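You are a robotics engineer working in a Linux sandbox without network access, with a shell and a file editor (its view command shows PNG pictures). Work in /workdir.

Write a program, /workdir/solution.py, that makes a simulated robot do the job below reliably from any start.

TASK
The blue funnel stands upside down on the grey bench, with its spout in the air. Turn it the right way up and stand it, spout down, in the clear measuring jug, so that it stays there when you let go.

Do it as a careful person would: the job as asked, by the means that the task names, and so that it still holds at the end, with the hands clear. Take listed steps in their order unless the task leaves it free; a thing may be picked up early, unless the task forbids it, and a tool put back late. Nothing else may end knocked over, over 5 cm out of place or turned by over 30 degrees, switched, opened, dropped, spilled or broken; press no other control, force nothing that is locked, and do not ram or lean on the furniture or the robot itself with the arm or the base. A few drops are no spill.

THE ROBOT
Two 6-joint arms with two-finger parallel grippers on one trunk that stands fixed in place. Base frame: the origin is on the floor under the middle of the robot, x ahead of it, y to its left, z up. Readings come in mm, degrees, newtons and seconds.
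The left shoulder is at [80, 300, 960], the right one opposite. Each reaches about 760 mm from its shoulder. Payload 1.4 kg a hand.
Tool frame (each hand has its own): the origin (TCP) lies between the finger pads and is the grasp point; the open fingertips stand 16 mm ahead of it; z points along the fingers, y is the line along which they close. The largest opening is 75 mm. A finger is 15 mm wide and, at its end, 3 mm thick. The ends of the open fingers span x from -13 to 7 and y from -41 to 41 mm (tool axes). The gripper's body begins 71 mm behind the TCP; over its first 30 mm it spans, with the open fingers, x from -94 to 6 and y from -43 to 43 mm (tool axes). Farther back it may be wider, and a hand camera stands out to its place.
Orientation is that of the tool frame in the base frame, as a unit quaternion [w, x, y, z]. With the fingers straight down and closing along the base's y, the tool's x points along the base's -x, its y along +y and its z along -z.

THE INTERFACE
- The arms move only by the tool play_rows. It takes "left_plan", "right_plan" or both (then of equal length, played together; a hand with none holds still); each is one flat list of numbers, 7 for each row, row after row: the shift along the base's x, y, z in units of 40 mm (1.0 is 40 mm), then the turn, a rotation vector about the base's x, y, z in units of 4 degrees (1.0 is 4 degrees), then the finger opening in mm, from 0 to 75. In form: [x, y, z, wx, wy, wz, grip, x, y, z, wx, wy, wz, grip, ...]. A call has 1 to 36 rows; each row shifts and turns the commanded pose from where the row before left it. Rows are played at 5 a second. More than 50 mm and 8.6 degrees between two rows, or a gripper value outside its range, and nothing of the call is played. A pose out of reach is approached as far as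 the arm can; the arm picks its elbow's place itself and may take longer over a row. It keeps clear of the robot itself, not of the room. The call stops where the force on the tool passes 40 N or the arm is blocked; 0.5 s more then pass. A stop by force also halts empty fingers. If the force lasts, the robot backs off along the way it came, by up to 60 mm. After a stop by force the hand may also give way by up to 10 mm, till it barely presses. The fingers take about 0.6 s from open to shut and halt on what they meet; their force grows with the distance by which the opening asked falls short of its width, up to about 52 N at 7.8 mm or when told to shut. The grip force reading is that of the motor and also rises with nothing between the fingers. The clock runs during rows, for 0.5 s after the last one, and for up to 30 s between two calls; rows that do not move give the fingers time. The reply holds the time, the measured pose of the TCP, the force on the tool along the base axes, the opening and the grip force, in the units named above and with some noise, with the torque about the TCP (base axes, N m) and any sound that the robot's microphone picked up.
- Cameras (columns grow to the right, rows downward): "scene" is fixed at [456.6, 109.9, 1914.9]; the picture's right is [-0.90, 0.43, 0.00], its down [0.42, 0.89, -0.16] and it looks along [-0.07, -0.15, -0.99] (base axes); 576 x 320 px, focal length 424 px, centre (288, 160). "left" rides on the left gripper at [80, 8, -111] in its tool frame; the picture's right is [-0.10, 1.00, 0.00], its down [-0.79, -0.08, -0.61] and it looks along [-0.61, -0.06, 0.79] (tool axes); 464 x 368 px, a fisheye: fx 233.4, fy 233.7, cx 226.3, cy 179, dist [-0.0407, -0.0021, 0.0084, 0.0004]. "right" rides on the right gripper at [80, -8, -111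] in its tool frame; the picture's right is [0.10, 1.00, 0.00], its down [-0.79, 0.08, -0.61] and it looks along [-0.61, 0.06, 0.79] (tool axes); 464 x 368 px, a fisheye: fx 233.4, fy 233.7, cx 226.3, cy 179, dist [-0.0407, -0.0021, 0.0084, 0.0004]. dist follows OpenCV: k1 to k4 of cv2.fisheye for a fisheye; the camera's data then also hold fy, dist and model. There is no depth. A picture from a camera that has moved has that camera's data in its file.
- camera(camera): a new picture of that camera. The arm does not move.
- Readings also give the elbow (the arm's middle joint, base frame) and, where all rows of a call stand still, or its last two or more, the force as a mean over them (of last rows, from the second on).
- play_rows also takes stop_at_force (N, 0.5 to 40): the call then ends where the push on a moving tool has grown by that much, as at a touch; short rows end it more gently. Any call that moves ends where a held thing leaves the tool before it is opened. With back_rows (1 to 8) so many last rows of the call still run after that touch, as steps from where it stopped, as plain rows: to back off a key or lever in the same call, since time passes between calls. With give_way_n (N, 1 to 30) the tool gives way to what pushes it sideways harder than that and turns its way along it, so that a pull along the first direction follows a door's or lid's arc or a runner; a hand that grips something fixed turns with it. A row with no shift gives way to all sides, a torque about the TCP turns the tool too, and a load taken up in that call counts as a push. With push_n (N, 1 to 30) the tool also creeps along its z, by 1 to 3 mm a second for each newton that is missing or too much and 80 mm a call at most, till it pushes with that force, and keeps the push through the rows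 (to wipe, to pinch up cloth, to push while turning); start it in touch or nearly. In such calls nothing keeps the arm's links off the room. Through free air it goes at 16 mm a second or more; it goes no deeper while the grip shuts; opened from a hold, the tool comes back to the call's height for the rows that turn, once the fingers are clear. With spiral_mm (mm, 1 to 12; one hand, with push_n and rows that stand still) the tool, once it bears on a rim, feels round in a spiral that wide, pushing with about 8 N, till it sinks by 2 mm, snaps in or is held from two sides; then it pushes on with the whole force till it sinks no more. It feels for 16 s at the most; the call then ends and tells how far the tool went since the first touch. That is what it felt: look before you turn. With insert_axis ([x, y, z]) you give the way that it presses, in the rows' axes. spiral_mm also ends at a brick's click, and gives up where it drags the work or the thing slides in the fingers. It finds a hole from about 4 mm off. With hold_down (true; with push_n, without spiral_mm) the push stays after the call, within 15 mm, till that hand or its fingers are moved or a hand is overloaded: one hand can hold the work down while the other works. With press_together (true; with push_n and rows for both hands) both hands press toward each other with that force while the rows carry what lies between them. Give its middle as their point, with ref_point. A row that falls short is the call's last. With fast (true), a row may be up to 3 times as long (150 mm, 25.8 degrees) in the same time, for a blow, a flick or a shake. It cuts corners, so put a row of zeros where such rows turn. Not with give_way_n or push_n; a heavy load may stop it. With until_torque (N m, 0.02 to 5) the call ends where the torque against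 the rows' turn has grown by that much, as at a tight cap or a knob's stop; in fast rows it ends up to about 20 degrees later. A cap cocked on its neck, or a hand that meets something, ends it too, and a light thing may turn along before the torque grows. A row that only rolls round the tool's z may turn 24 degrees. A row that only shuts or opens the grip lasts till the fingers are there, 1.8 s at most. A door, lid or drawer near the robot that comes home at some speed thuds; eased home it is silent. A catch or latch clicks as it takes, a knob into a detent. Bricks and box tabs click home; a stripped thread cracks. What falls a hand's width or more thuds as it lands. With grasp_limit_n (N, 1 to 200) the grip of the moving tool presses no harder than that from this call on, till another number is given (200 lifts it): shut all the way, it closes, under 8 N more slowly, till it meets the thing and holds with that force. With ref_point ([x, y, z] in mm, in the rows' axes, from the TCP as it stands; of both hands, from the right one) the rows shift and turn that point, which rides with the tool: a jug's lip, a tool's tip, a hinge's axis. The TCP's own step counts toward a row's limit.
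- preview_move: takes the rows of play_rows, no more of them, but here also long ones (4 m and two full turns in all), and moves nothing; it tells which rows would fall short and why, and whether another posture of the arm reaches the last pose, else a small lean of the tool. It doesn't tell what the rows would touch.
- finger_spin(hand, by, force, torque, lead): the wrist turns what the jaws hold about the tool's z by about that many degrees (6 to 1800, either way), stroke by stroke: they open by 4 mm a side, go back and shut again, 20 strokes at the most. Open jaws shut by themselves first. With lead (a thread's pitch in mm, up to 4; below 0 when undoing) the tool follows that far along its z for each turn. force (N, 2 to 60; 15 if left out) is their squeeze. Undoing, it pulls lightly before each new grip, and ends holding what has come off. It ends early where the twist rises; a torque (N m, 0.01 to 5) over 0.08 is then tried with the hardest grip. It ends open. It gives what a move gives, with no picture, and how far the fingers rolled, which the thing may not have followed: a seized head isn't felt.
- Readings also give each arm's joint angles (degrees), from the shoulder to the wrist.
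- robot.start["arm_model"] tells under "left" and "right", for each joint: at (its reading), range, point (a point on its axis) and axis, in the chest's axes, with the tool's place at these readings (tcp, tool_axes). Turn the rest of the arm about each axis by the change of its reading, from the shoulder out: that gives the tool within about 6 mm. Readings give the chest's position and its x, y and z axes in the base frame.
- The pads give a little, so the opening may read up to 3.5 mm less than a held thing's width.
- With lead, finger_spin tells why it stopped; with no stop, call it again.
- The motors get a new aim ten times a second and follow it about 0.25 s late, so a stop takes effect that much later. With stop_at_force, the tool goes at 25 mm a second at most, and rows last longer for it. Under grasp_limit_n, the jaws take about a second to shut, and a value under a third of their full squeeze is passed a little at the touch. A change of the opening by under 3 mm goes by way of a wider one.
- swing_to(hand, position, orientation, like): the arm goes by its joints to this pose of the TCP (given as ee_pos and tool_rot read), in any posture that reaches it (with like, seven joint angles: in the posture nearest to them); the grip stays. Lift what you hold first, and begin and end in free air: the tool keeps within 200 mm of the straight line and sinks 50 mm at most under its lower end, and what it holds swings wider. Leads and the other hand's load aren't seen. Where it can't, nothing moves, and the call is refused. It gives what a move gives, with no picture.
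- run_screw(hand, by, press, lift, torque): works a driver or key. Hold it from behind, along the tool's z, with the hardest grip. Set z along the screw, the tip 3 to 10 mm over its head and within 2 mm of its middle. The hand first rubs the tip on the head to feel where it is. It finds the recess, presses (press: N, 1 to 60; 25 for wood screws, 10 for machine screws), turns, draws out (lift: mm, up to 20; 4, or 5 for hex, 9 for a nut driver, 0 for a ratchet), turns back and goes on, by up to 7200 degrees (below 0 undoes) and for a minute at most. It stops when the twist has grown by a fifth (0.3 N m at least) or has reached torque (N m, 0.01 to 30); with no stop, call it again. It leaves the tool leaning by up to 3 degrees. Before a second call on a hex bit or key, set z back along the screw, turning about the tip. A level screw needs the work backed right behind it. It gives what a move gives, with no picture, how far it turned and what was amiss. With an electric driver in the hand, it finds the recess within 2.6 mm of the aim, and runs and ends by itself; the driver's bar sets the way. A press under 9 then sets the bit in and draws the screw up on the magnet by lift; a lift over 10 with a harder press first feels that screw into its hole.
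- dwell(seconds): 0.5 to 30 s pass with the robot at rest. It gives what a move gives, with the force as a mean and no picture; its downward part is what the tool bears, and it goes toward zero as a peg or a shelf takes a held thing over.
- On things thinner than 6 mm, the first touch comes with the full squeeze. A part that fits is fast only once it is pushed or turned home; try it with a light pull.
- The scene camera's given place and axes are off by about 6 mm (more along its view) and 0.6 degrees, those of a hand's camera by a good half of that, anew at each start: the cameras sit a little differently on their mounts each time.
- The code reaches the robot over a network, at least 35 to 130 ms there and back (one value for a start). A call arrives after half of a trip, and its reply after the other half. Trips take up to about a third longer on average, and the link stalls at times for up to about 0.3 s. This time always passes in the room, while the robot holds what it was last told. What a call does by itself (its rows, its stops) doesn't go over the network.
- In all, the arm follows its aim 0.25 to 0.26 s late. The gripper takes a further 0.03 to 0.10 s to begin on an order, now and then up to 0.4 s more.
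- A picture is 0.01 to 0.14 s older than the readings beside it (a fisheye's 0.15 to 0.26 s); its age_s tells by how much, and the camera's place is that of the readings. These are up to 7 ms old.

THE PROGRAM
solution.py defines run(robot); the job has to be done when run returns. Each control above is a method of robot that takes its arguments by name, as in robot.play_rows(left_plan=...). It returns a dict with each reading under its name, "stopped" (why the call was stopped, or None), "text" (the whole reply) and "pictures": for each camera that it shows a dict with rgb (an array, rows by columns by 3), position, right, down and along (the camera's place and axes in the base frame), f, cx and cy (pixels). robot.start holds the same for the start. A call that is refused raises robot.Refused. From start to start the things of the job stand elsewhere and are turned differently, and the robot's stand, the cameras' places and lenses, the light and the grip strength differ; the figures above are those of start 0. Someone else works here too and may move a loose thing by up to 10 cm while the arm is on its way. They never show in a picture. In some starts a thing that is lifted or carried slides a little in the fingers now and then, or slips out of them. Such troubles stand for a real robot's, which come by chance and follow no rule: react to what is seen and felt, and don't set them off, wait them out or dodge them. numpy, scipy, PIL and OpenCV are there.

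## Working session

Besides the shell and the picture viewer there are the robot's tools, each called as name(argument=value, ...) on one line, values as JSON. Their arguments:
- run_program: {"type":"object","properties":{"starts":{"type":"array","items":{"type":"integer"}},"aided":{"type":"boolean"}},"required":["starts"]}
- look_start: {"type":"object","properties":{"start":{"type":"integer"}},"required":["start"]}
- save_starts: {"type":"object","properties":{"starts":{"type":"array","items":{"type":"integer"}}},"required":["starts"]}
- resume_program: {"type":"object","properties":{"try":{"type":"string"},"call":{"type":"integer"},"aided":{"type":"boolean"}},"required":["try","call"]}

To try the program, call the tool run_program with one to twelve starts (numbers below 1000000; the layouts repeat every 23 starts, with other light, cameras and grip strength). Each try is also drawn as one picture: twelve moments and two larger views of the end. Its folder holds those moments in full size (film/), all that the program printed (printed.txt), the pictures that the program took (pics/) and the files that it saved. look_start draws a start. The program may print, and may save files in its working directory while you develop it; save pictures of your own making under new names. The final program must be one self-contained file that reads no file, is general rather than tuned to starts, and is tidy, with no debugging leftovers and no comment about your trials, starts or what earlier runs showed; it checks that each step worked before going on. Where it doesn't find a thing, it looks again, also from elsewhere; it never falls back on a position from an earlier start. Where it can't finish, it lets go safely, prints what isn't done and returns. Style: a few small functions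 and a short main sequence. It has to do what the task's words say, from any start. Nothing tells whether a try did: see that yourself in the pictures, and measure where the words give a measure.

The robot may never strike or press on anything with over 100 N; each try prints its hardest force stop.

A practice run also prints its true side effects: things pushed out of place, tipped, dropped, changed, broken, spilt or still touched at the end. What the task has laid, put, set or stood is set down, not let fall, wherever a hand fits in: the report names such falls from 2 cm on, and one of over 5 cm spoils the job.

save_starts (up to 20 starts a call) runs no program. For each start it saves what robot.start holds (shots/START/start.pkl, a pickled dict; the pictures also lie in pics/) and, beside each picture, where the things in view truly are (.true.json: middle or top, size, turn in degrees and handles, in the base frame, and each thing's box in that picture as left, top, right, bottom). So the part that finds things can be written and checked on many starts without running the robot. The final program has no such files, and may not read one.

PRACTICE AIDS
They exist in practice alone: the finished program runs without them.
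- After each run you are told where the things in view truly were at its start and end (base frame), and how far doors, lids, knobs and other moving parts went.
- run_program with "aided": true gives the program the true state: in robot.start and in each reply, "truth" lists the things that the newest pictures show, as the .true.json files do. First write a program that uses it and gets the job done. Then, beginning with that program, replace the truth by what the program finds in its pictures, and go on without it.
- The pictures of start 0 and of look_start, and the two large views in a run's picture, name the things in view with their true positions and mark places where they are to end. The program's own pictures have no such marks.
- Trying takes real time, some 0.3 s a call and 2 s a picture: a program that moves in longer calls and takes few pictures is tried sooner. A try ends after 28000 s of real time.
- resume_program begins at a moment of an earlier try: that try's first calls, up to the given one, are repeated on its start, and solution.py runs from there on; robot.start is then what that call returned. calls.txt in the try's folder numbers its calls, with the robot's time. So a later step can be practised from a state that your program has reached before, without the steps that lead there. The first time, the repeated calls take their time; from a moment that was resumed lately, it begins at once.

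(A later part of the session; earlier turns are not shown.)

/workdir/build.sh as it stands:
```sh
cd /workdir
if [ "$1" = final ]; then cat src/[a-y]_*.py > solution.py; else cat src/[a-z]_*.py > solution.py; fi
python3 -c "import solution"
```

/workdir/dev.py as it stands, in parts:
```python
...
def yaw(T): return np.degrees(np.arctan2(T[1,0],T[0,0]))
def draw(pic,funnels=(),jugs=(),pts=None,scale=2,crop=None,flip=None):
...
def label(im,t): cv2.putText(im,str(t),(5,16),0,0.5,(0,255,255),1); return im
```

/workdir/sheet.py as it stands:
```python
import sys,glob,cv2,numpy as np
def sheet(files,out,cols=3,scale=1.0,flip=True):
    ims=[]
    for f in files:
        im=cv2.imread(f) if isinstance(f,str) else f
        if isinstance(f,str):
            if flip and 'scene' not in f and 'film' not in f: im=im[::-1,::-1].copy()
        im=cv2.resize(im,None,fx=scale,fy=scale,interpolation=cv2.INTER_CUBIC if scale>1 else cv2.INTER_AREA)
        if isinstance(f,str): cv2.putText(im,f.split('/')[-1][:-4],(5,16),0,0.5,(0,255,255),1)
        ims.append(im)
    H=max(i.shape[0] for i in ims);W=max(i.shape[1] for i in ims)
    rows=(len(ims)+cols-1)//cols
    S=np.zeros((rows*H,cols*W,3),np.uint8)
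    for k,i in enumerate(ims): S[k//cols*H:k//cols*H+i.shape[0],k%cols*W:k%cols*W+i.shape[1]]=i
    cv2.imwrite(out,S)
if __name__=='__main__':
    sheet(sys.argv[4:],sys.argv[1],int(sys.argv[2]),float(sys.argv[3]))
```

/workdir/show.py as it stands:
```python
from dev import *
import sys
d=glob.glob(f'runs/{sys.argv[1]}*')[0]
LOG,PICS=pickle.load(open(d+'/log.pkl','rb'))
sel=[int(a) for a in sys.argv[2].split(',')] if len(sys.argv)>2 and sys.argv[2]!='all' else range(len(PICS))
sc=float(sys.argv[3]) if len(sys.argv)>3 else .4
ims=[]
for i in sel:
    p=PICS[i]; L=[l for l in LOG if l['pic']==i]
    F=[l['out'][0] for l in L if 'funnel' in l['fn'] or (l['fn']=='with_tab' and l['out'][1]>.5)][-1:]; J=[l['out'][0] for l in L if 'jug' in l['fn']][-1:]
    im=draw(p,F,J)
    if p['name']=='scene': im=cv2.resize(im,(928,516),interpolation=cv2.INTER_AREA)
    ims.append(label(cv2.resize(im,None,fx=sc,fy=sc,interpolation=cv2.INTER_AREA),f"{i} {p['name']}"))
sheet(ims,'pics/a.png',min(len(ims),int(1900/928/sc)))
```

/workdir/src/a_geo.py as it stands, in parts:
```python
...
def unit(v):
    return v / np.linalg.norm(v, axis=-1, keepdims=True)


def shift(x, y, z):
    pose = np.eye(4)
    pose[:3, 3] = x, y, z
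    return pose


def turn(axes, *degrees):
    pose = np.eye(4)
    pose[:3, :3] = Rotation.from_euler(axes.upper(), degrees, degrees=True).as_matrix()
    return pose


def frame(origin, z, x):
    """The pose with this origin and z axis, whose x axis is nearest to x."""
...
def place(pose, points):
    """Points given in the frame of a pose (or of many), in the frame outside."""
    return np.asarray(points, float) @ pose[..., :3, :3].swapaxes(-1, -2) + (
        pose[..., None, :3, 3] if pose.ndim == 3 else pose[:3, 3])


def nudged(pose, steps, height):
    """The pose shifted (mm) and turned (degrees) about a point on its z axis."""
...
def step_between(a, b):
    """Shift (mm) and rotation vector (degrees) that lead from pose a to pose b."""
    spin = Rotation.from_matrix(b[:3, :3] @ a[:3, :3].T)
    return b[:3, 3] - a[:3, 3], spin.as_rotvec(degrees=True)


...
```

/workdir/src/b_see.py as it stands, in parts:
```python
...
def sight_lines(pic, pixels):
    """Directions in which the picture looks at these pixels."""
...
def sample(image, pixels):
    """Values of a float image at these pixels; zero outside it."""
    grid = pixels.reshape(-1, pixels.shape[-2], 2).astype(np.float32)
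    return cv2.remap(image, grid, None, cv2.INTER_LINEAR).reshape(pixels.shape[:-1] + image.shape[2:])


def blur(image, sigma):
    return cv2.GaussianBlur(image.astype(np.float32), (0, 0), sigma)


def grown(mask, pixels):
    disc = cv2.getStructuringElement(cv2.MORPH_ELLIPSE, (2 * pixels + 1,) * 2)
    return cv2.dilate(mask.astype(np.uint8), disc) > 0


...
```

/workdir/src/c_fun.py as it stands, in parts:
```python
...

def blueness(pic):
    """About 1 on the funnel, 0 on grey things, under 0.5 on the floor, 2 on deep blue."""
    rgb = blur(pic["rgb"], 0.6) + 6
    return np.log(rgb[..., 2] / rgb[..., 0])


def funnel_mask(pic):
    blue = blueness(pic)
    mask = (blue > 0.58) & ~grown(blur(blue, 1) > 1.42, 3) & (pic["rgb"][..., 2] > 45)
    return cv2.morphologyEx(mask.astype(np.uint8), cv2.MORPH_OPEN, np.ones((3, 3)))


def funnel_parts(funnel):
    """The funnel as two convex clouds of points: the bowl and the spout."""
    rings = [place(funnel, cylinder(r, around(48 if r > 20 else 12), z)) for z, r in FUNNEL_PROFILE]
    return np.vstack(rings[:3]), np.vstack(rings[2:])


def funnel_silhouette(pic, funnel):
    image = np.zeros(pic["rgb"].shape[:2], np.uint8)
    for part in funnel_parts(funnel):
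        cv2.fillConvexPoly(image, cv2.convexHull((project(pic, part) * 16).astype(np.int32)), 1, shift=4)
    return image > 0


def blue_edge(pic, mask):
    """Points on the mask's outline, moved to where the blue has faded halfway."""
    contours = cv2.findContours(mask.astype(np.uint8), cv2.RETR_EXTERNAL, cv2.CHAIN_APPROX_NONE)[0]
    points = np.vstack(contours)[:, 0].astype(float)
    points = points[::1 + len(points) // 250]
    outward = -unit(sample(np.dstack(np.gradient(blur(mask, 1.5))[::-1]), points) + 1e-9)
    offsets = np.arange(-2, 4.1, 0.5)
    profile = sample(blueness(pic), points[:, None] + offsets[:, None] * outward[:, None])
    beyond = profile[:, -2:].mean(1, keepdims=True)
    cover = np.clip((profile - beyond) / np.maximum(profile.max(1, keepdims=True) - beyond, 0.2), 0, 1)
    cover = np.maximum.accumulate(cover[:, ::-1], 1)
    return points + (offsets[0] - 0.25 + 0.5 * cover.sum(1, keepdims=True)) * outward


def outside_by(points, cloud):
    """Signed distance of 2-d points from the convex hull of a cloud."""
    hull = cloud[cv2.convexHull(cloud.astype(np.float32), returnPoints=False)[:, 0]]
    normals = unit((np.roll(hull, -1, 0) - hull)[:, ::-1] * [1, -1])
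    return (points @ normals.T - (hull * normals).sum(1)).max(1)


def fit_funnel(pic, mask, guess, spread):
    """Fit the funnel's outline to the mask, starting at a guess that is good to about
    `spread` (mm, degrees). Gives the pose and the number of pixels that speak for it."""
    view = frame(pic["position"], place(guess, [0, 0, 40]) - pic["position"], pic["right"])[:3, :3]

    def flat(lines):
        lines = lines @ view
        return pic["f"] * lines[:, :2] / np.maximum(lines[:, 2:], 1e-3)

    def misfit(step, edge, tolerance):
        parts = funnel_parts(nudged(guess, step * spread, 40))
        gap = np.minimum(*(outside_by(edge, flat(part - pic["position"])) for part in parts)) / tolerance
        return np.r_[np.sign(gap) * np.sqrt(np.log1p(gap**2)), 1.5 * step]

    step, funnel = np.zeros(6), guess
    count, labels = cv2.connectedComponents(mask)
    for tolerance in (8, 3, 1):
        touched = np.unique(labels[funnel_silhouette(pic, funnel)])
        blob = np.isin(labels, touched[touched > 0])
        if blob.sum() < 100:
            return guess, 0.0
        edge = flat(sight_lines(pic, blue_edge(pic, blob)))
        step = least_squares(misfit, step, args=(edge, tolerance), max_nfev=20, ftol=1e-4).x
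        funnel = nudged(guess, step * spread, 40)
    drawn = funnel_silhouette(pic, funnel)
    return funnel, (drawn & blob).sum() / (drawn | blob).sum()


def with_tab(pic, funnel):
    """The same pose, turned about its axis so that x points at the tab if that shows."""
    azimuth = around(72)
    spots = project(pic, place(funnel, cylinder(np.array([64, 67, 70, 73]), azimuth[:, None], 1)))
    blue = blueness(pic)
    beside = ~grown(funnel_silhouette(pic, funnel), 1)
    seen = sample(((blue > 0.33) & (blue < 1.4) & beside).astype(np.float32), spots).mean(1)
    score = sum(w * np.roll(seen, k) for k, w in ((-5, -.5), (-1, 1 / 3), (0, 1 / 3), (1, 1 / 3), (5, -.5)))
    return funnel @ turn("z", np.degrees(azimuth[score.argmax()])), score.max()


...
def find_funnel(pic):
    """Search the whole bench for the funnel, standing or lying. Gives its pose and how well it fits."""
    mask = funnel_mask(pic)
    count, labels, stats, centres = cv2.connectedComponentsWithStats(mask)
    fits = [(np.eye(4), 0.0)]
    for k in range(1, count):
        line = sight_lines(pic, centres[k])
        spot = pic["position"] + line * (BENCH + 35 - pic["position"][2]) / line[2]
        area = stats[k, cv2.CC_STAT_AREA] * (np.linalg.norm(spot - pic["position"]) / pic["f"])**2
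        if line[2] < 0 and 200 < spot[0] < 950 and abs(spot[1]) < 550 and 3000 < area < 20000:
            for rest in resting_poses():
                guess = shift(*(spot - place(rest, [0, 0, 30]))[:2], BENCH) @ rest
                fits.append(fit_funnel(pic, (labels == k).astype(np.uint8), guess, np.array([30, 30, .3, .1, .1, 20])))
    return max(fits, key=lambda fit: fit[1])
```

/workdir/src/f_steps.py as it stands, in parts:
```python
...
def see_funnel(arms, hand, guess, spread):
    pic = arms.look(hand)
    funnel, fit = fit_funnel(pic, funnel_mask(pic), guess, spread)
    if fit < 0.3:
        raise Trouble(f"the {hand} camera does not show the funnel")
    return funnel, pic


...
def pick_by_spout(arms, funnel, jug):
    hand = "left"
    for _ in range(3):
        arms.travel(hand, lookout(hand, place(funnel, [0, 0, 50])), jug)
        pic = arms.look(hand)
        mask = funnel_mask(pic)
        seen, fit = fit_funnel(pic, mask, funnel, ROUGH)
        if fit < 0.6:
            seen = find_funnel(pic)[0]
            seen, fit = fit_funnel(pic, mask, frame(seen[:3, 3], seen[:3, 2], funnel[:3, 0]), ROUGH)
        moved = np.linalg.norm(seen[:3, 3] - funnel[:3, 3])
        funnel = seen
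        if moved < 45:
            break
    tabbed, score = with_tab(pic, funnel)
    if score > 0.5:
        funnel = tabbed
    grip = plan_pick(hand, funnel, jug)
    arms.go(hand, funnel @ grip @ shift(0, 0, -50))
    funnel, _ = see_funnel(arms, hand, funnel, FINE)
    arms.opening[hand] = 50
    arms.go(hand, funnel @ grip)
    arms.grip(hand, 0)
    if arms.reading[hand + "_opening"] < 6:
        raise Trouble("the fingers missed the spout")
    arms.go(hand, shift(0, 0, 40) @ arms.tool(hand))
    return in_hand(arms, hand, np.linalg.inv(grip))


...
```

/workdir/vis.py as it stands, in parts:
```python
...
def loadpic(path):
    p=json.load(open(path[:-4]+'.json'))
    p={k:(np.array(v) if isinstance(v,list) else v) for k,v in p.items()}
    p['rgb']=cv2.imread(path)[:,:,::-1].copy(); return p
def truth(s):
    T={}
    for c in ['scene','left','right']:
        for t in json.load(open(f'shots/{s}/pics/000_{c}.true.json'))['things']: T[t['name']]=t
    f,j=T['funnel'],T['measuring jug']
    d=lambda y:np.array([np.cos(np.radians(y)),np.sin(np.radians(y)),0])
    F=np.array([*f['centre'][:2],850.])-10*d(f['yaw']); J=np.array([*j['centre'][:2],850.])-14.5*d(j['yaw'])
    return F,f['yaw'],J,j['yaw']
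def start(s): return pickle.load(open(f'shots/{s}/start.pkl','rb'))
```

View /workdir/pics/a.png

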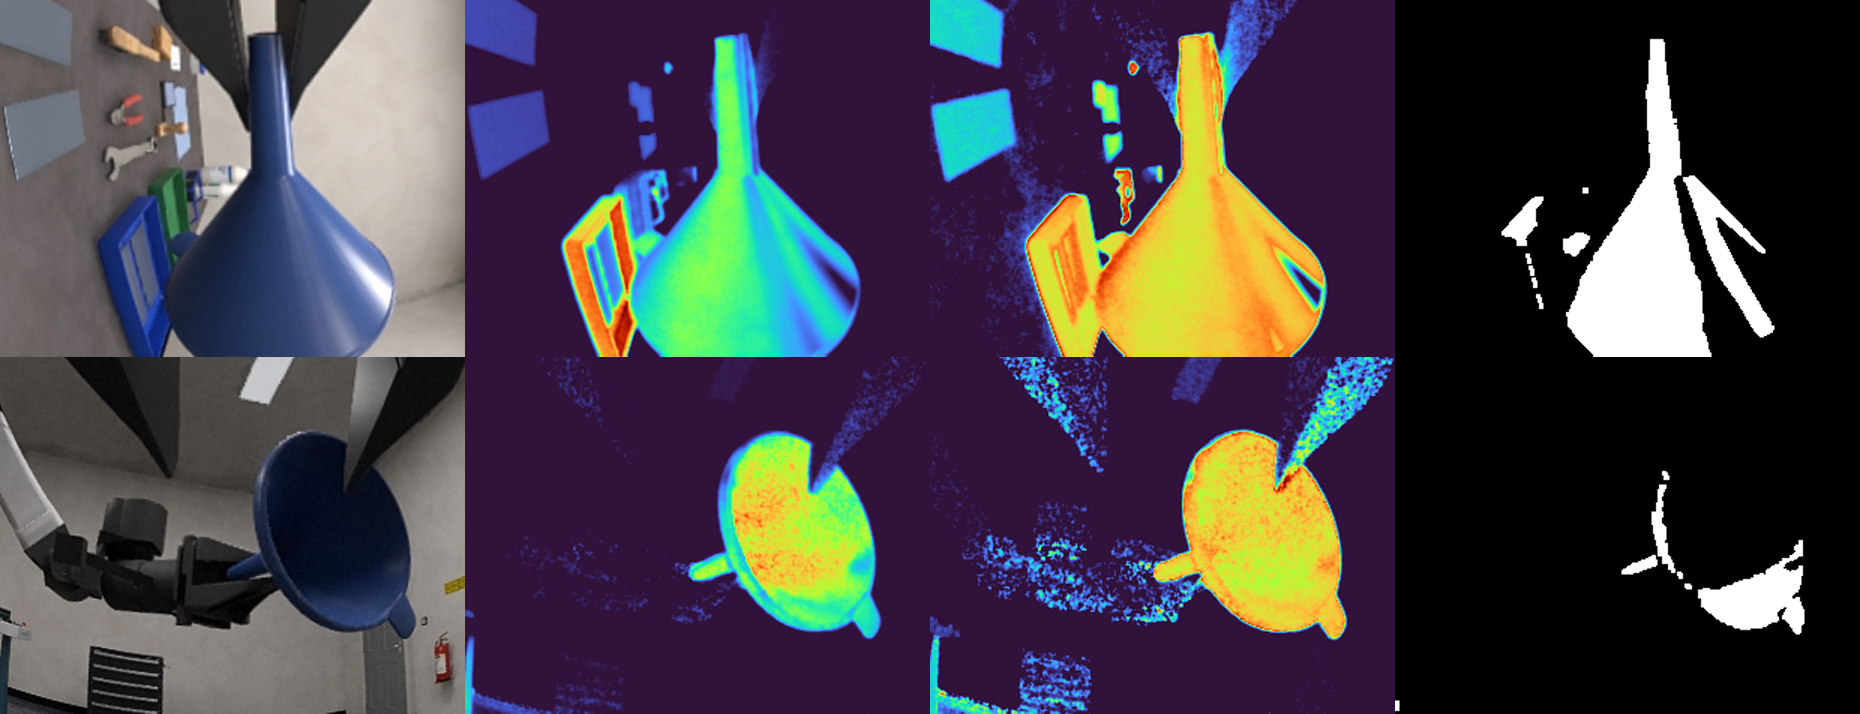

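```bash
cd /workdir; python3 - <<'E'
s=open('src/c_fun.py').read()
a=s.index('def blueness'); b=s.index('def funnel_parts')
s=s[:a]+'''def blueness(pic):
    """1 on the funnel, less in its highlights and on the floor, 0 on grey and on deep blue things."""
    rgb = blur(pic["rgb"], 0.6) + 6
    blue = np.log(rgb[..., 2] / rgb[..., 0])
    deep = blur((blue > 1.3) & (rgb[..., 2] > 80), 1) > 0.2
    return np.clip(blue / 0.8, 0, 1) * ~deep


'''+s[b:]
a=s.index('def blue_edge'); b=s.index('def outside_by')
s=s[:a]+'''def centred_on_blue(pic, blue, funnel, reach):
    """The pose, shifted across the view by up to `reach` pixels to cover the most blue."""
    drawn = funnel_silhouette(pic, funnel)
    if not drawn.any():
        return funnel
    x, y, w, h = cv2.boundingRect(drawn.astype(np.uint8))
    window = np.pad(blue**2, reach)[y:y + h + 2 * reach, x:x + w + 2 * reach]
    cover = cv2.matchTemplate(window, drawn[y:y + h, x:x + w].astype(np.float32), cv2.TM_CCORR)
    offsets = np.moveaxis(np.mgrid[-reach:reach + 1, -reach:reach + 1][::-1], 0, -1).reshape(-1, 2)
    offset = offsets[(cover.ravel() - 3 * np.linalg.norm(offsets, axis=1)).argmax()]
    before, after = sight_lines(pic, np.array([[x + w / 2, y + h / 2]]) + [0 * offset, offset])
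    return shift(*(after - before) * np.linalg.norm(funnel[:3, 3] - pic["position"])) @ funnel


def blue_edge(pic, blue, funnel, reach):
    """Pixels where the blue ends, within `reach` of the funnel's outline, and how sharply it does."""
    drawn = funnel_silhouette(pic, funnel)
    rows, columns = np.nonzero(drawn & grown(~drawn, 1))
    points = np.column_stack([columns, rows])[::1 + len(rows) // 200].astype(float)
    inside = (points > 6) & (points < np.array(drawn.shape[::-1]) - 7)
    points = points[inside.all(1) & (np.linalg.norm(points - [pic["cx"], pic["cy"]], axis=1) < 1.02 * pic["f"])]
    if len(points) < 30:
        return np.zeros((0, 2)), np.zeros(0)
    outward = -unit(sample(np.dstack(np.gradient(blur(drawn, 1.5))[::-1]), points) + 1e-9)
    offsets = np.arange(-reach, reach + 0.1, 0.25)
    spots = points[:, None] + offsets[:, None] * outward[:, None]
    fall = sum(np.sign(d) * sample(blue, spots - d * outward[:, None]) for d in (-2.2, -0.8, 0.8, 2.2)) / 2
    best = np.arange(len(points)), (fall * (1 - 0.3 * (offsets / reach)**2)).argmax(1)
    return spots[best], np.clip(3 * fall[best] - 0.4, 0, 1)


'''+s[b:]
a=s.index('def fit_funnel'); b=s.index('def with_tab')
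s=s[:a]+'''def fit_funnel(pic, guess, spread):
    """Fit the funnel's outline to the picture, from a guess that is good to about `spread`
    (mm, degrees). Gives the pose and the share of the outline that the picture bears out."""
    blue = blueness(pic)
    pixel = np.linalg.norm(guess[:3, 3] - pic["position"]) / pic["f"]
    if spread[:3].min() > 15:
        guess = centred_on_blue(pic, blue, guess, int(3 * spread[0] / pixel))
    view = frame(pic["position"], place(guess, [0, 0, 40]) - pic["position"], pic["right"])[:3, :3]

    def flat(lines):
        lines = lines @ view
        return pic["f"] * lines[:, :2] / np.maximum(lines[:, 2:], 1e-3)

    def gaps(step):
        parts = funnel_parts(nudged(guess, step * spread, 40))
        return np.minimum(*(outside_by(edge, flat(part - pic["position"])) for part in parts))

    def misfit(step):
        gap = gaps(step) / (reach / 4)
        return np.r_[np.sign(gap) * np.sqrt(weight * np.log1p(gap**2)), 1.5 * step]

    step = np.zeros(6)
    for reach in (14, 10, 6, 4, 4):
        pixels, weight = blue_edge(pic, blue, nudged(guess, step * spread, 40), reach)
        if weight.sum() < 15:
            return guess, 0.0
        edge = flat(sight_lines(pic, pixels))
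        step = least_squares(misfit, step, max_nfev=15, ftol=1e-4).x
    return nudged(guess, step * spread, 40), np.mean(weight * (np.abs(gaps(step)) < 1.5))


'''+s[b:]
s=s.replace('''    blue = blueness(pic)
    beside = ~grown(funnel_silhouette(pic, funnel), 1)
    seen = sample(((blue > 0.33) & (blue < 1.4) & beside).astype(np.float32), spots).mean(1)''','''    beside = ~grown(funnel_silhouette(pic, funnel), 1)
    seen = sample(np.minimum(2 * blueness(pic), 1) * beside, spots).mean(1)''')
s=s.replace('''    mask = funnel_mask(pic)
''','''    mask = cv2.morphologyEx((blueness(pic) > 0.75).astype(np.uint8), cv2.MORPH_OPEN, np.ones((3, 3)))
''').replace("fit_funnel(pic, (labels == k).astype(np.uint8), guess,","fit_funnel(pic, guess,")
open('src/c_fun.py','w').write(s)
s=open('src/f_steps.py').read()
s=s.replace("fit_funnel(pic, funnel_mask(pic), ","fit_funnel(pic, ").replace("        mask = funnel_mask(pic)\n","").replace("fit_funnel(pic, mask, ","fit_funnel(pic, ")
open('src/f_steps.py','w').write(s)
E
cat > t9.py <<'E'
from dev import *
import time
t=time.time()
for s in range(40):
    p=start(s)['pictures']['scene'];F,y,J,_=truth(s)
    T,q=find_funnel(p); T,k=with_tab(p,T); print(s,(T[:2,3]-F[:2]).round(),T[2,2].round(2),round((yaw(T)-y+180)%360-180),np.array([q,k]),end=' | ' if s%4<3 else '\n')
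print((time.time()-t)/40)
ims=[]
for n in['023_right','027_right','034_right','038_right','006_left','009_left','013_left','016_left','020_left']:
    p=loadpic(f'runs/004_start0/pics/{n}.png'); G=shift(435.5,137.4,850)@turn('z',41)
    T,q=fit_funnel(p,G,np.array([25,25,25,4,4,4]));print(n,*step_between(G,T),np.array([q]))
LOG,PICS=pickle.load(open('runs/006_start0/log.pkl','rb'))
for l in LOG:
    if l['fn']=='fit_funnel':
        p=PICS[l['pic']];T,q=fit_funnel(p,l['guess'],l['args'][0]);print(l['pic'],T[:3,3],T[:3,2],q)
        e,w=blue_edge(p,blueness(p),T,4)
        ims.append(draw(p,[T],pts=e[w>.3],scale=2,crop=(place(T,[0,0,45]),460)))
sheet(ims[2:],'pics/a.png',4)
E
python3 t9.py
```

```text
0 [-2. -8.] 1.0 3 [0.97 0.86] | 1 [-6. -5.] 1.0 -1 [0.96 0.97] | 2 [ 343. -347.] -0.38 156 [0.71 0.93] | 3 [-4. -6.] 1.0 -3 [0.97 0.95]
4 [-0.  0.] 1.0 3 [0.97 0.69] | 5 [ 8. -6.] 1.0 2 [0.97 0.94] | 6 [-13.   3.] 1.0 1 [0.95 0.84] | 7 [ 1. -8.] 1.0 -1 [0.97 0.99]
8 [  3. -12.] 1.0 -1 [0.96 0.84] | 9 [-14.  -5.] 1.0 0 [0.97 0.93] | 10 [3. 5.] 1.0 1 [0.96 0.94] | 11 [-1. -4.] 1.0 -2 [0.95 0.76]
12 [5. 1.] 1.0 -2 [0.94 0.71] | 13 [ -8. -10.] 1.0 3 [0.96 0.9 ] | 14 [ 16. -15.] 1.0 3 [0.94 0.92] | 15 [13.  5.] 1.0 1 [0.96 0.87]
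16 [ 5. -3.] 1.0 0 [0.98 0.95] | 17 [-4. 15.] 1.0 3 [0.72 0.67] | 18 [ 9. -0.] 1.0 0 [0.96 0.98] | 19 [ 1. -6.] 1.0 1 [0.94 0.86]
20 [10.  3.] 1.0 -3 [0.99 0.88] | 21 [-3. -6.] 1.0 -3 [0.99 0.8 ] | 22 [ 1. -4.] 1.0 -4 [0.96 0.82] | 23 [ 8. -3.] 1.0 -1 [0.99 0.85]
24 [-3.  7.] 1.0 -4 [0.97 0.7 ] | 25 [7. 9.] 1.0 1 [0.66 0.94] | 26 [ 0. 10.] 1.0 -3 [0.98 0.97] | 27 [-10.   6.] 1.0 -1 [0.96 0.92]
28 [ 2. 11.] 1.0 -1 [0.96 0.96] | 29 [8. 1.] 1.0 -3 [0.96 0.85] | 30 [ 5. 13.] 1.0 0 [0.96 0.99] | 31 [-15.  -5.] 1.0 3 [0.99 0.94]
32 [ 4. -7.] 1.0 -1 [0.97 0.87] | 33 [12. -5.] 1.0 -3 [0.9  0.96] | 34 [ 8. -8.] 1.0 -1 [0.97 0.9 ] | 35 [-6. -8.] 1.0 0 [0.96 0.94]
36 [18.  1.] 1.0 -1 [0.95 0.68] | 37 [-0.  5.] 1.0 1 [0.96 0.98] | 38 [12.  9.] 1.0 -1 [0.98 0.95] | 39 [ 5. -3.] 1.0 0 [0.97 0.9 ]
1.5391435503959656
023_right [ 0.49 11.37 -5.91] [1.46 1.52 0.36] [1.]
027_right [-0.16  6.74 -1.6 ] [ 0.4   1.47 -0.08] [1.]
034_right [-0.32  3.99 -8.92] [ 0.19  2.23 -0.5 ] [0.95]
038_right [ 2.26  8.51 -4.79] [0.82 1.91 1.01] [1.]
006_left [ 15.85 -11.79  11.85] [-1.81 -4.15  0.12] [1.]
009_left [ 13.84 -10.16   5.36] [-2.31 -3.96  0.21] [0.99]
013_left [  6.68 -15.37  12.33] [-1.79 -2.99  0.35] [0.9]
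016_left [  0.97 -13.97  15.34] [ 0.04 -2.41  0.1 ] [0.84]
020_left [ 16.16 -10.88  11.44] [-1.47 -3.98  0.43] [1.]
1 [510.11 159.16 861.39] [-0.06  0.02  1.  ] 0.9368664092240997
2 [508.66 163.17 860.95] [-0.07  0.02  1.  ] 0.9271217765007432
3 [507.43 161.69 901.83] [-0.04  0.01  1.  ] 0.8087669439135571
4 [ 524.94   69.91 1109.98] [-0.23  0.97  0.01] 0.6786073201340451
5 [ 534.64   77.26 1091.87] [-0.27  0.96  0.02] 0.8726137662163287
6 [ 535.55   75.66 1093.17] [-0.27  0.96  0.02] 0.8928411414739078
```

View /workdir/pics/a.png

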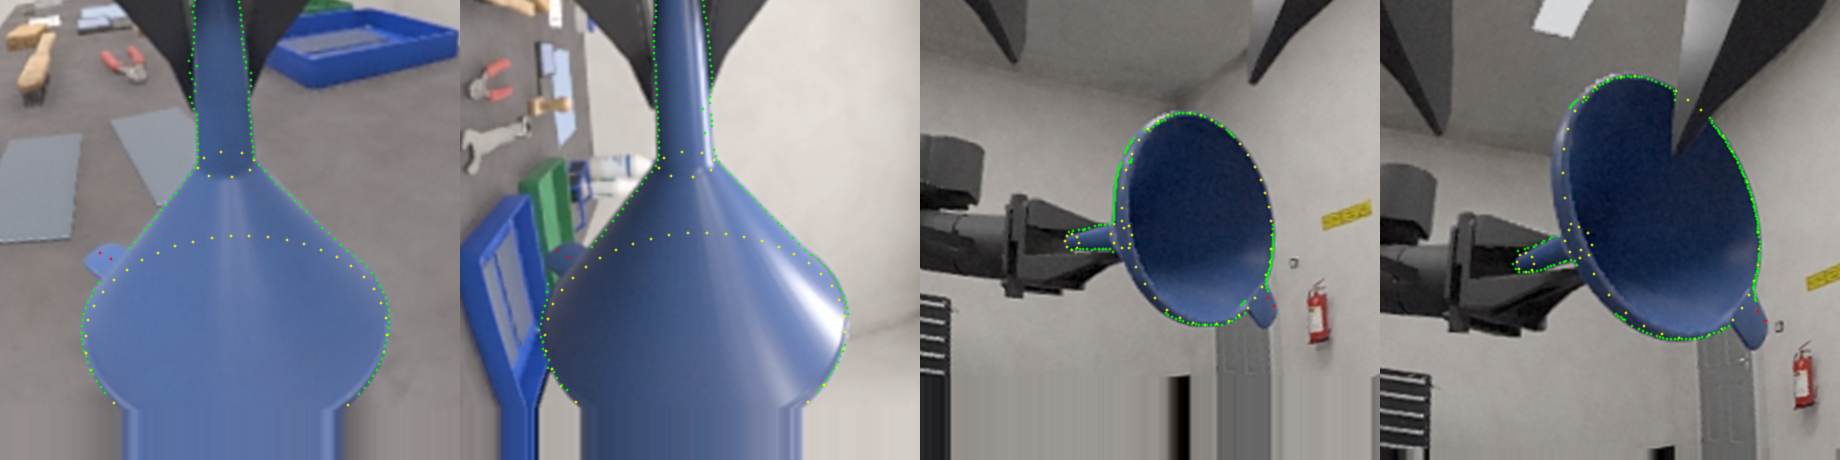

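```bash
cd /workdir; python3 - <<'E'
s=open('src/c_fun.py').read()
s=s.replace('''    rows, columns = np.nonzero(drawn & grown(~drawn, 1))
    points = np.column_stack([columns, rows])[::1 + len(rows) // 200].astype(float)
''','''    contours = cv2.findContours(drawn.astype(np.uint8), cv2.RETR_EXTERNAL, cv2.CHAIN_APPROX_NONE)[0]
    points = np.vstack([np.zeros((1, 1, 2)), *contours])[:, 0]
    points = points[::1 + len(points) // 200]
''')
open('src/c_fun.py','w').write(s)
E
sh build.sh
```

```text
(no output)
```

run_program(starts=[0], aided=true)

```text
start 0: the program ran to its end; ended at 98 s after 54 calls; force stops 0; side effects: jug was pushed out of place; funnel is still touched; picture: runs/007_start0/film.png
truly, at the start (base frame, mm): funnel middle [503.0, 179.0, 912.0], turned 37.0 degrees; measuring jug middle [495.0, -115.0, 922.0], turned 105.0 degrees; steel coupon middle [720.0, 260.0, 851.0], turned 174.0 degrees; steel coupon middle [740.0, 140.0, 851.0], turned -175.0 degrees
truly, at the end (base frame, mm): funnel middle [340.0, -399.0, 1007.0], turned -147.0 degrees; measuring jug middle [418.0, -340.0, 925.0], turned 59.0 degrees; steel coupon middle [740.0, 140.0, 851.0], turned -175.0 degrees; steel coupon middle [720.0, 260.0, 851.0], turned 174.0 degrees
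```

```bash
cd /workdir; tail -n +25 runs/007*/trace.txt | cut -c1-150; python3 show.py 007 7,8,9,10,11,12,13,14,15,16,17,18 .5
```

```text
17 t36 right 26 [ 416.6    8.8 1131.7] q [ 34  -6 118 -18  72   9] F [ 0 -2  2] o 75.0 0.2 
18 camera right pic 5
   fit_funnel pic 5 [ 535.1   77.7 1103.3] [  2. 100.   6.] d [ 11.4   9.4 -12.2] [0.1 0.6 0.5] q 81.0 0.1s
   with_tab pic 5 [ 535.1   77.7 1103.3] [  2. 100.   6.] d [0. 0. 0.] [0.1 5.  0.3] q 100.0 0.0s
19 t39 right 9 [ 456.2   54.2 1111.4] q [ 36   7 108 -21  73  10] F [-3 -3 -1] o 75.0 0.0 
20 t40 right 4 [ 458.8   55.  1118.3] q [ 36   8 107 -21  73  10] F [-3 -3 -1] o 75.0 0.1 
21 t42 right 4 [ 458.5   55.4 1118.3] q [ 36   8 107 -21  73  10] F [-2 -2 -1] o 75.0 0.1 
22 camera right pic 6
   fit_funnel pic 6 [ 534.6   74.4 1104.8] [  2. 100.   6.] d [-0.5 -3.4  1.6] [-0.1 -0.1  0.2] q 72.0 0.1s
23 t44 right 8 [ 479.7   80.3 1117.4] q [ 37  14  99 -20  74  10] F [-4 -3 -2] o 36.0 0.1 
24 t45 right 4 [ 480.6   81.  1115.6] q [ 37  15  98 -20  74  10] F [-3 -3 -1] o 36.0 0.0 
25 t47 right 5 [ 479.1   82.5 1117.2] q [ 37  15  98 -20  74  10] F [-3 -4  0] o 6.0 52.3 
26 camera right pic 7
   fit_funnel pic 7 [ 528.8   74.1 1114.7] [  6. 100.  -1.] d [-4.4 -2.2  8.6] [-4.9  0.4 -3. ] q 66.0 0.1s
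27 camera left pic 8
28 t49 left 5 [ 530.3  166.1 1118.8] q [-3 22 77 37 39 81] F [-1 -1  0] o 60.2 0.0 
29 t52 left 9 [ 501.   219.3 1140.6] q [-11  20  73  53  34  71] F [ 1 -1 -3] o 60.2 0.1 
30 t53 left 4 [ 496.2  218.2 1152.7] q [-11  18  72  54  33  71] F [3 0 1] o 60.2 0.2 
31 t54 left 4 [ 495.1  218.7 1152.9] q [-11  18  72  54  33  70] F [ 0 -2 -2] o 60.2 0.1 
32 t59 left 23 [ 272.9  391.1 1025.4] q [-29 -25 116  62  75 -26] F [2 0 1] o 60.2 0.0 
33 camera right pic 9
   fit_funnel pic 9 [ 528.3   70.9 1114.3] [13. 99. -3.] d [-0.5 -3.5  0.2] [-1.  -0.3 -4.1] q 74.0 0.1s
34 t65 right 23 [ 424.4 -158.6 1094. ] q [ 32 -19 124  13 101 -75] F [2 2 2] o 5.5 51.5 
35 camera right pic 10
   fit_funnel pic 10 [ 461.  -144.6 1125.3] [ 53.  20. -82.] d [ 0.5  0.3 -1.4] [ 0.2 -0.2 -0.1] q 78.0 0.1s
   fit_jug pic 10 [ 495.3 -128.8  837.2] [  4.   0. 100.] d [  0.    4.2 -12.8] [-0.2  2.  -3.1] q [38. 47.] 0.2s
36 t70 right 20 [ 445.8 -151.9 1027.5] q [ 29  -1 106  35  96 -74] F [-3  0 -3] o 5.5 51.5 
37 t71 right 4 [ 447.6 -150.  1026.2] q [ 29   0 105  36  96 -73] F [-2 -2 -2] o 5.5 52.1 
38 camera right pic 11
   fit_funnel pic 11 [ 492.9 -133.  1038.5] [ 16.   7. -98.] d [-0.2 -0.3  0.1] [-0.  -0.  -0.1] q 77.0 0.1s
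   fit_jug pic 11 [ 491.4 -132.9  838. ] [  5.   2. 100.] d [-3.9 -4.1  0.9] [-0.7  0.9  0.6] q [32. 25.] 0.2s
39 t75 right 16 [ 454.3 -147.1 1001.9] q [ 28  17  84  59  93 -73] F [-5 -2 -1] o 5.5 51.5 
40 t76 right 4 [ 455.  -146.7 1002.2] q [ 28  17  83  60  93 -74] F [-4 -2  1] o 5.5 52.0 
41 t78 right 4 [ 458.2 -145.6 1000.1] q [ 28  17  84  58  93 -74] F [1 0 5] o 5.5 52.1 
42 camera right pic 12
43 t84 left 27 [ 406.4   -2.  1037.1] q [42 21 70 54 91  0] F [-2  6 -2] o 60.0 0.2 
44 camera left pic 13
45 t85 right 5 [ 456.7 -147.9  998.9] q [ 28  17  84  59  93 -74] F [-2 -1  2] o 7.5 1.5 
46 camera right pic 14
47 camera left pic 15
48 t88 right 11 [ 437.2 -156.1 1021.3] q [ 28  16  78  69  93 -74] F [ 0  0 -2] o 7.5 2.0 
49 t90 right 7 [ 437.6 -160.  1027.3] q [ 28  16  78  69  93 -74] F [ 2 -1 -5] o 7.5 1.1 
50 t92 right 6 [ 439.4 -161.9 1033.8] q [ 28  15  78  69  94 -74] F [ 3 -2 -6] o 7.5 1.2 
51 camera right pic 16
52 camera left pic 17
53 t98 right 24 [ 280.  -374.2 1050.6] q [-19 -29 114  60  84 -17] F [2 0 2] o 7.8 2.9 
54 camera scene pic 18
```

View /workdir/pics/a.png

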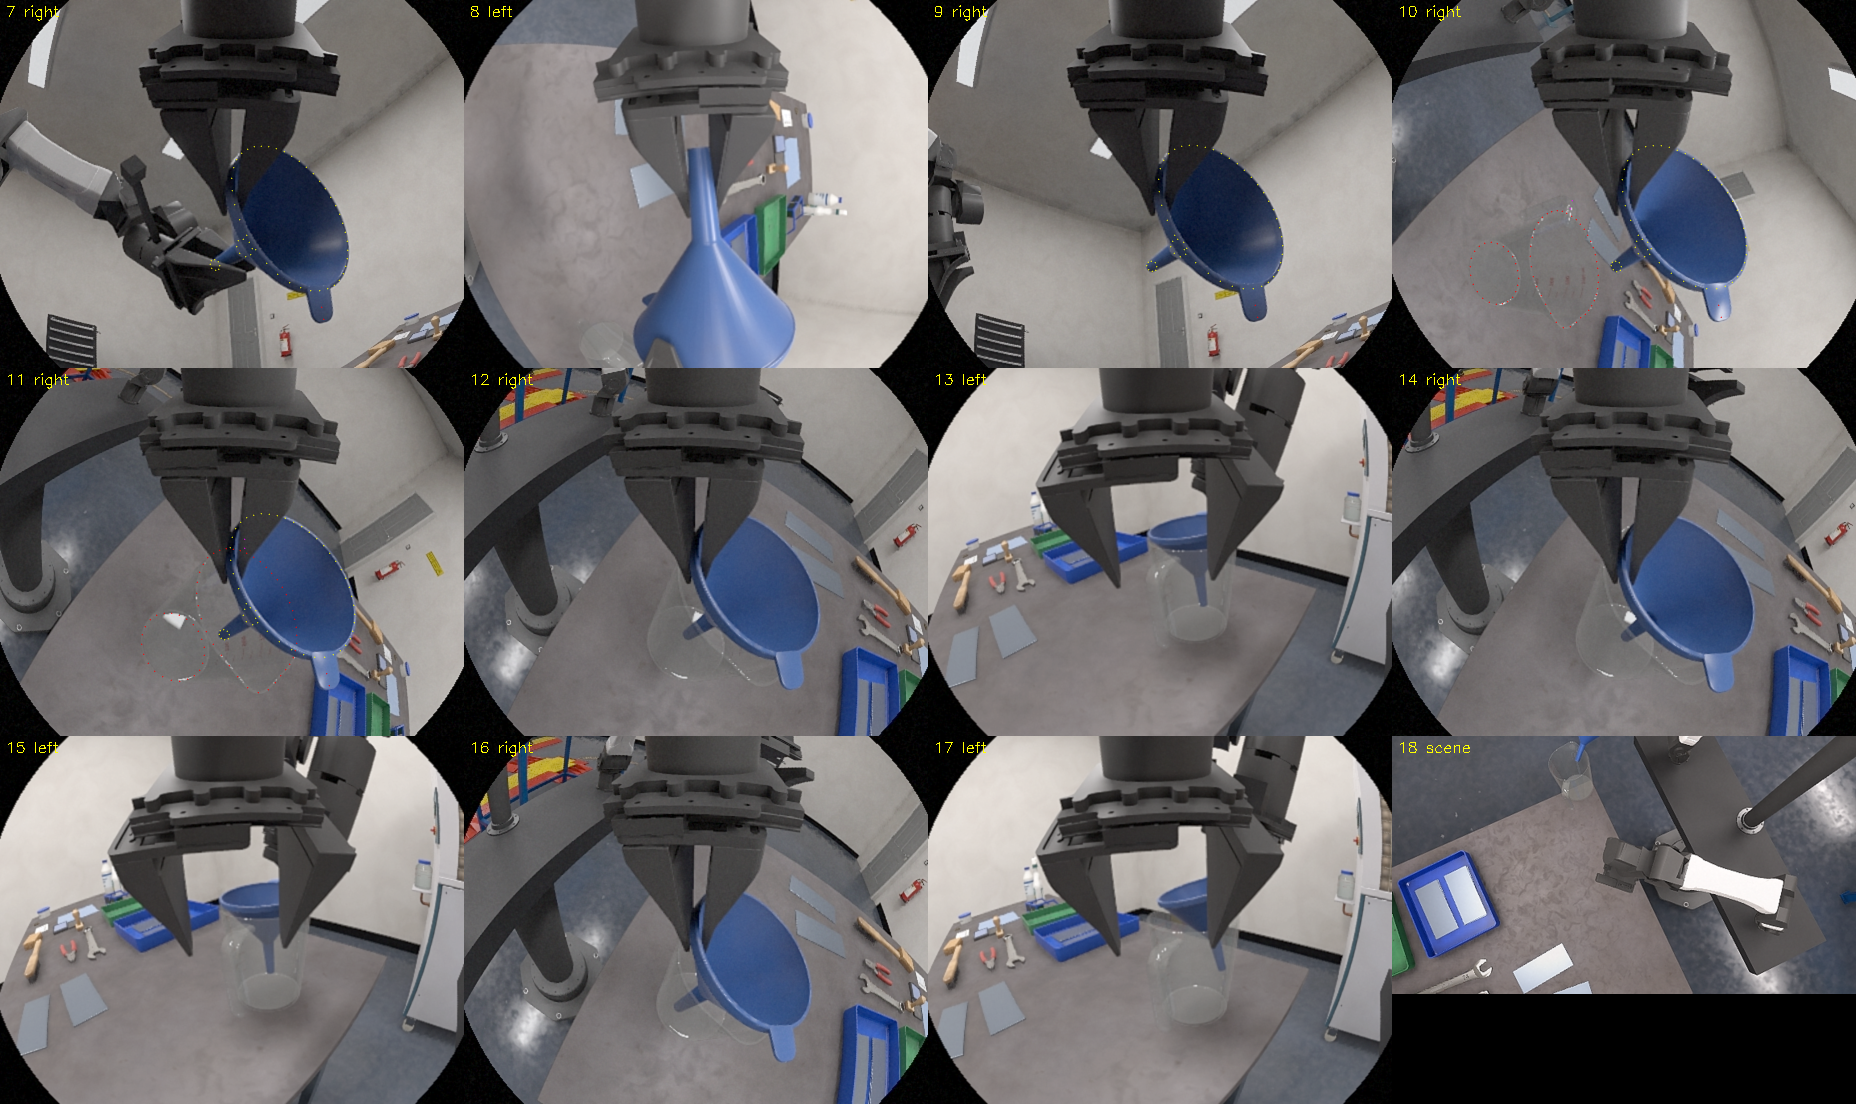

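```bash
cd /workdir; cat > crop.py <<'E'
from dev import *
import sys
d=glob.glob(f'runs/{sys.argv[1]}*')[0]
LOG,PICS=pickle.load(open(d+'/log.pkl','rb'))
ims=[]
for a in sys.argv[2:]:
    i,x,y,w=map(int,a.split(',')); p=PICS[i]; im=p['rgb'][:,:,::-1]
    if 'dist' in p: im=(255*(im[::-1,::-1]/255)**.7).astype(np.uint8)
    ims.append(label(cv2.resize(cv2.getRectSubPix(im,(w,w),(x,y)),(450,450),interpolation=cv2.INTER_CUBIC),i))
sheet(ims,'pics/a.png',4)
E
python3 crop.py 007 8,220,320,130 12,250,230,130 13,265,200,140 15,265,200,140
```

```text
(no output)
```

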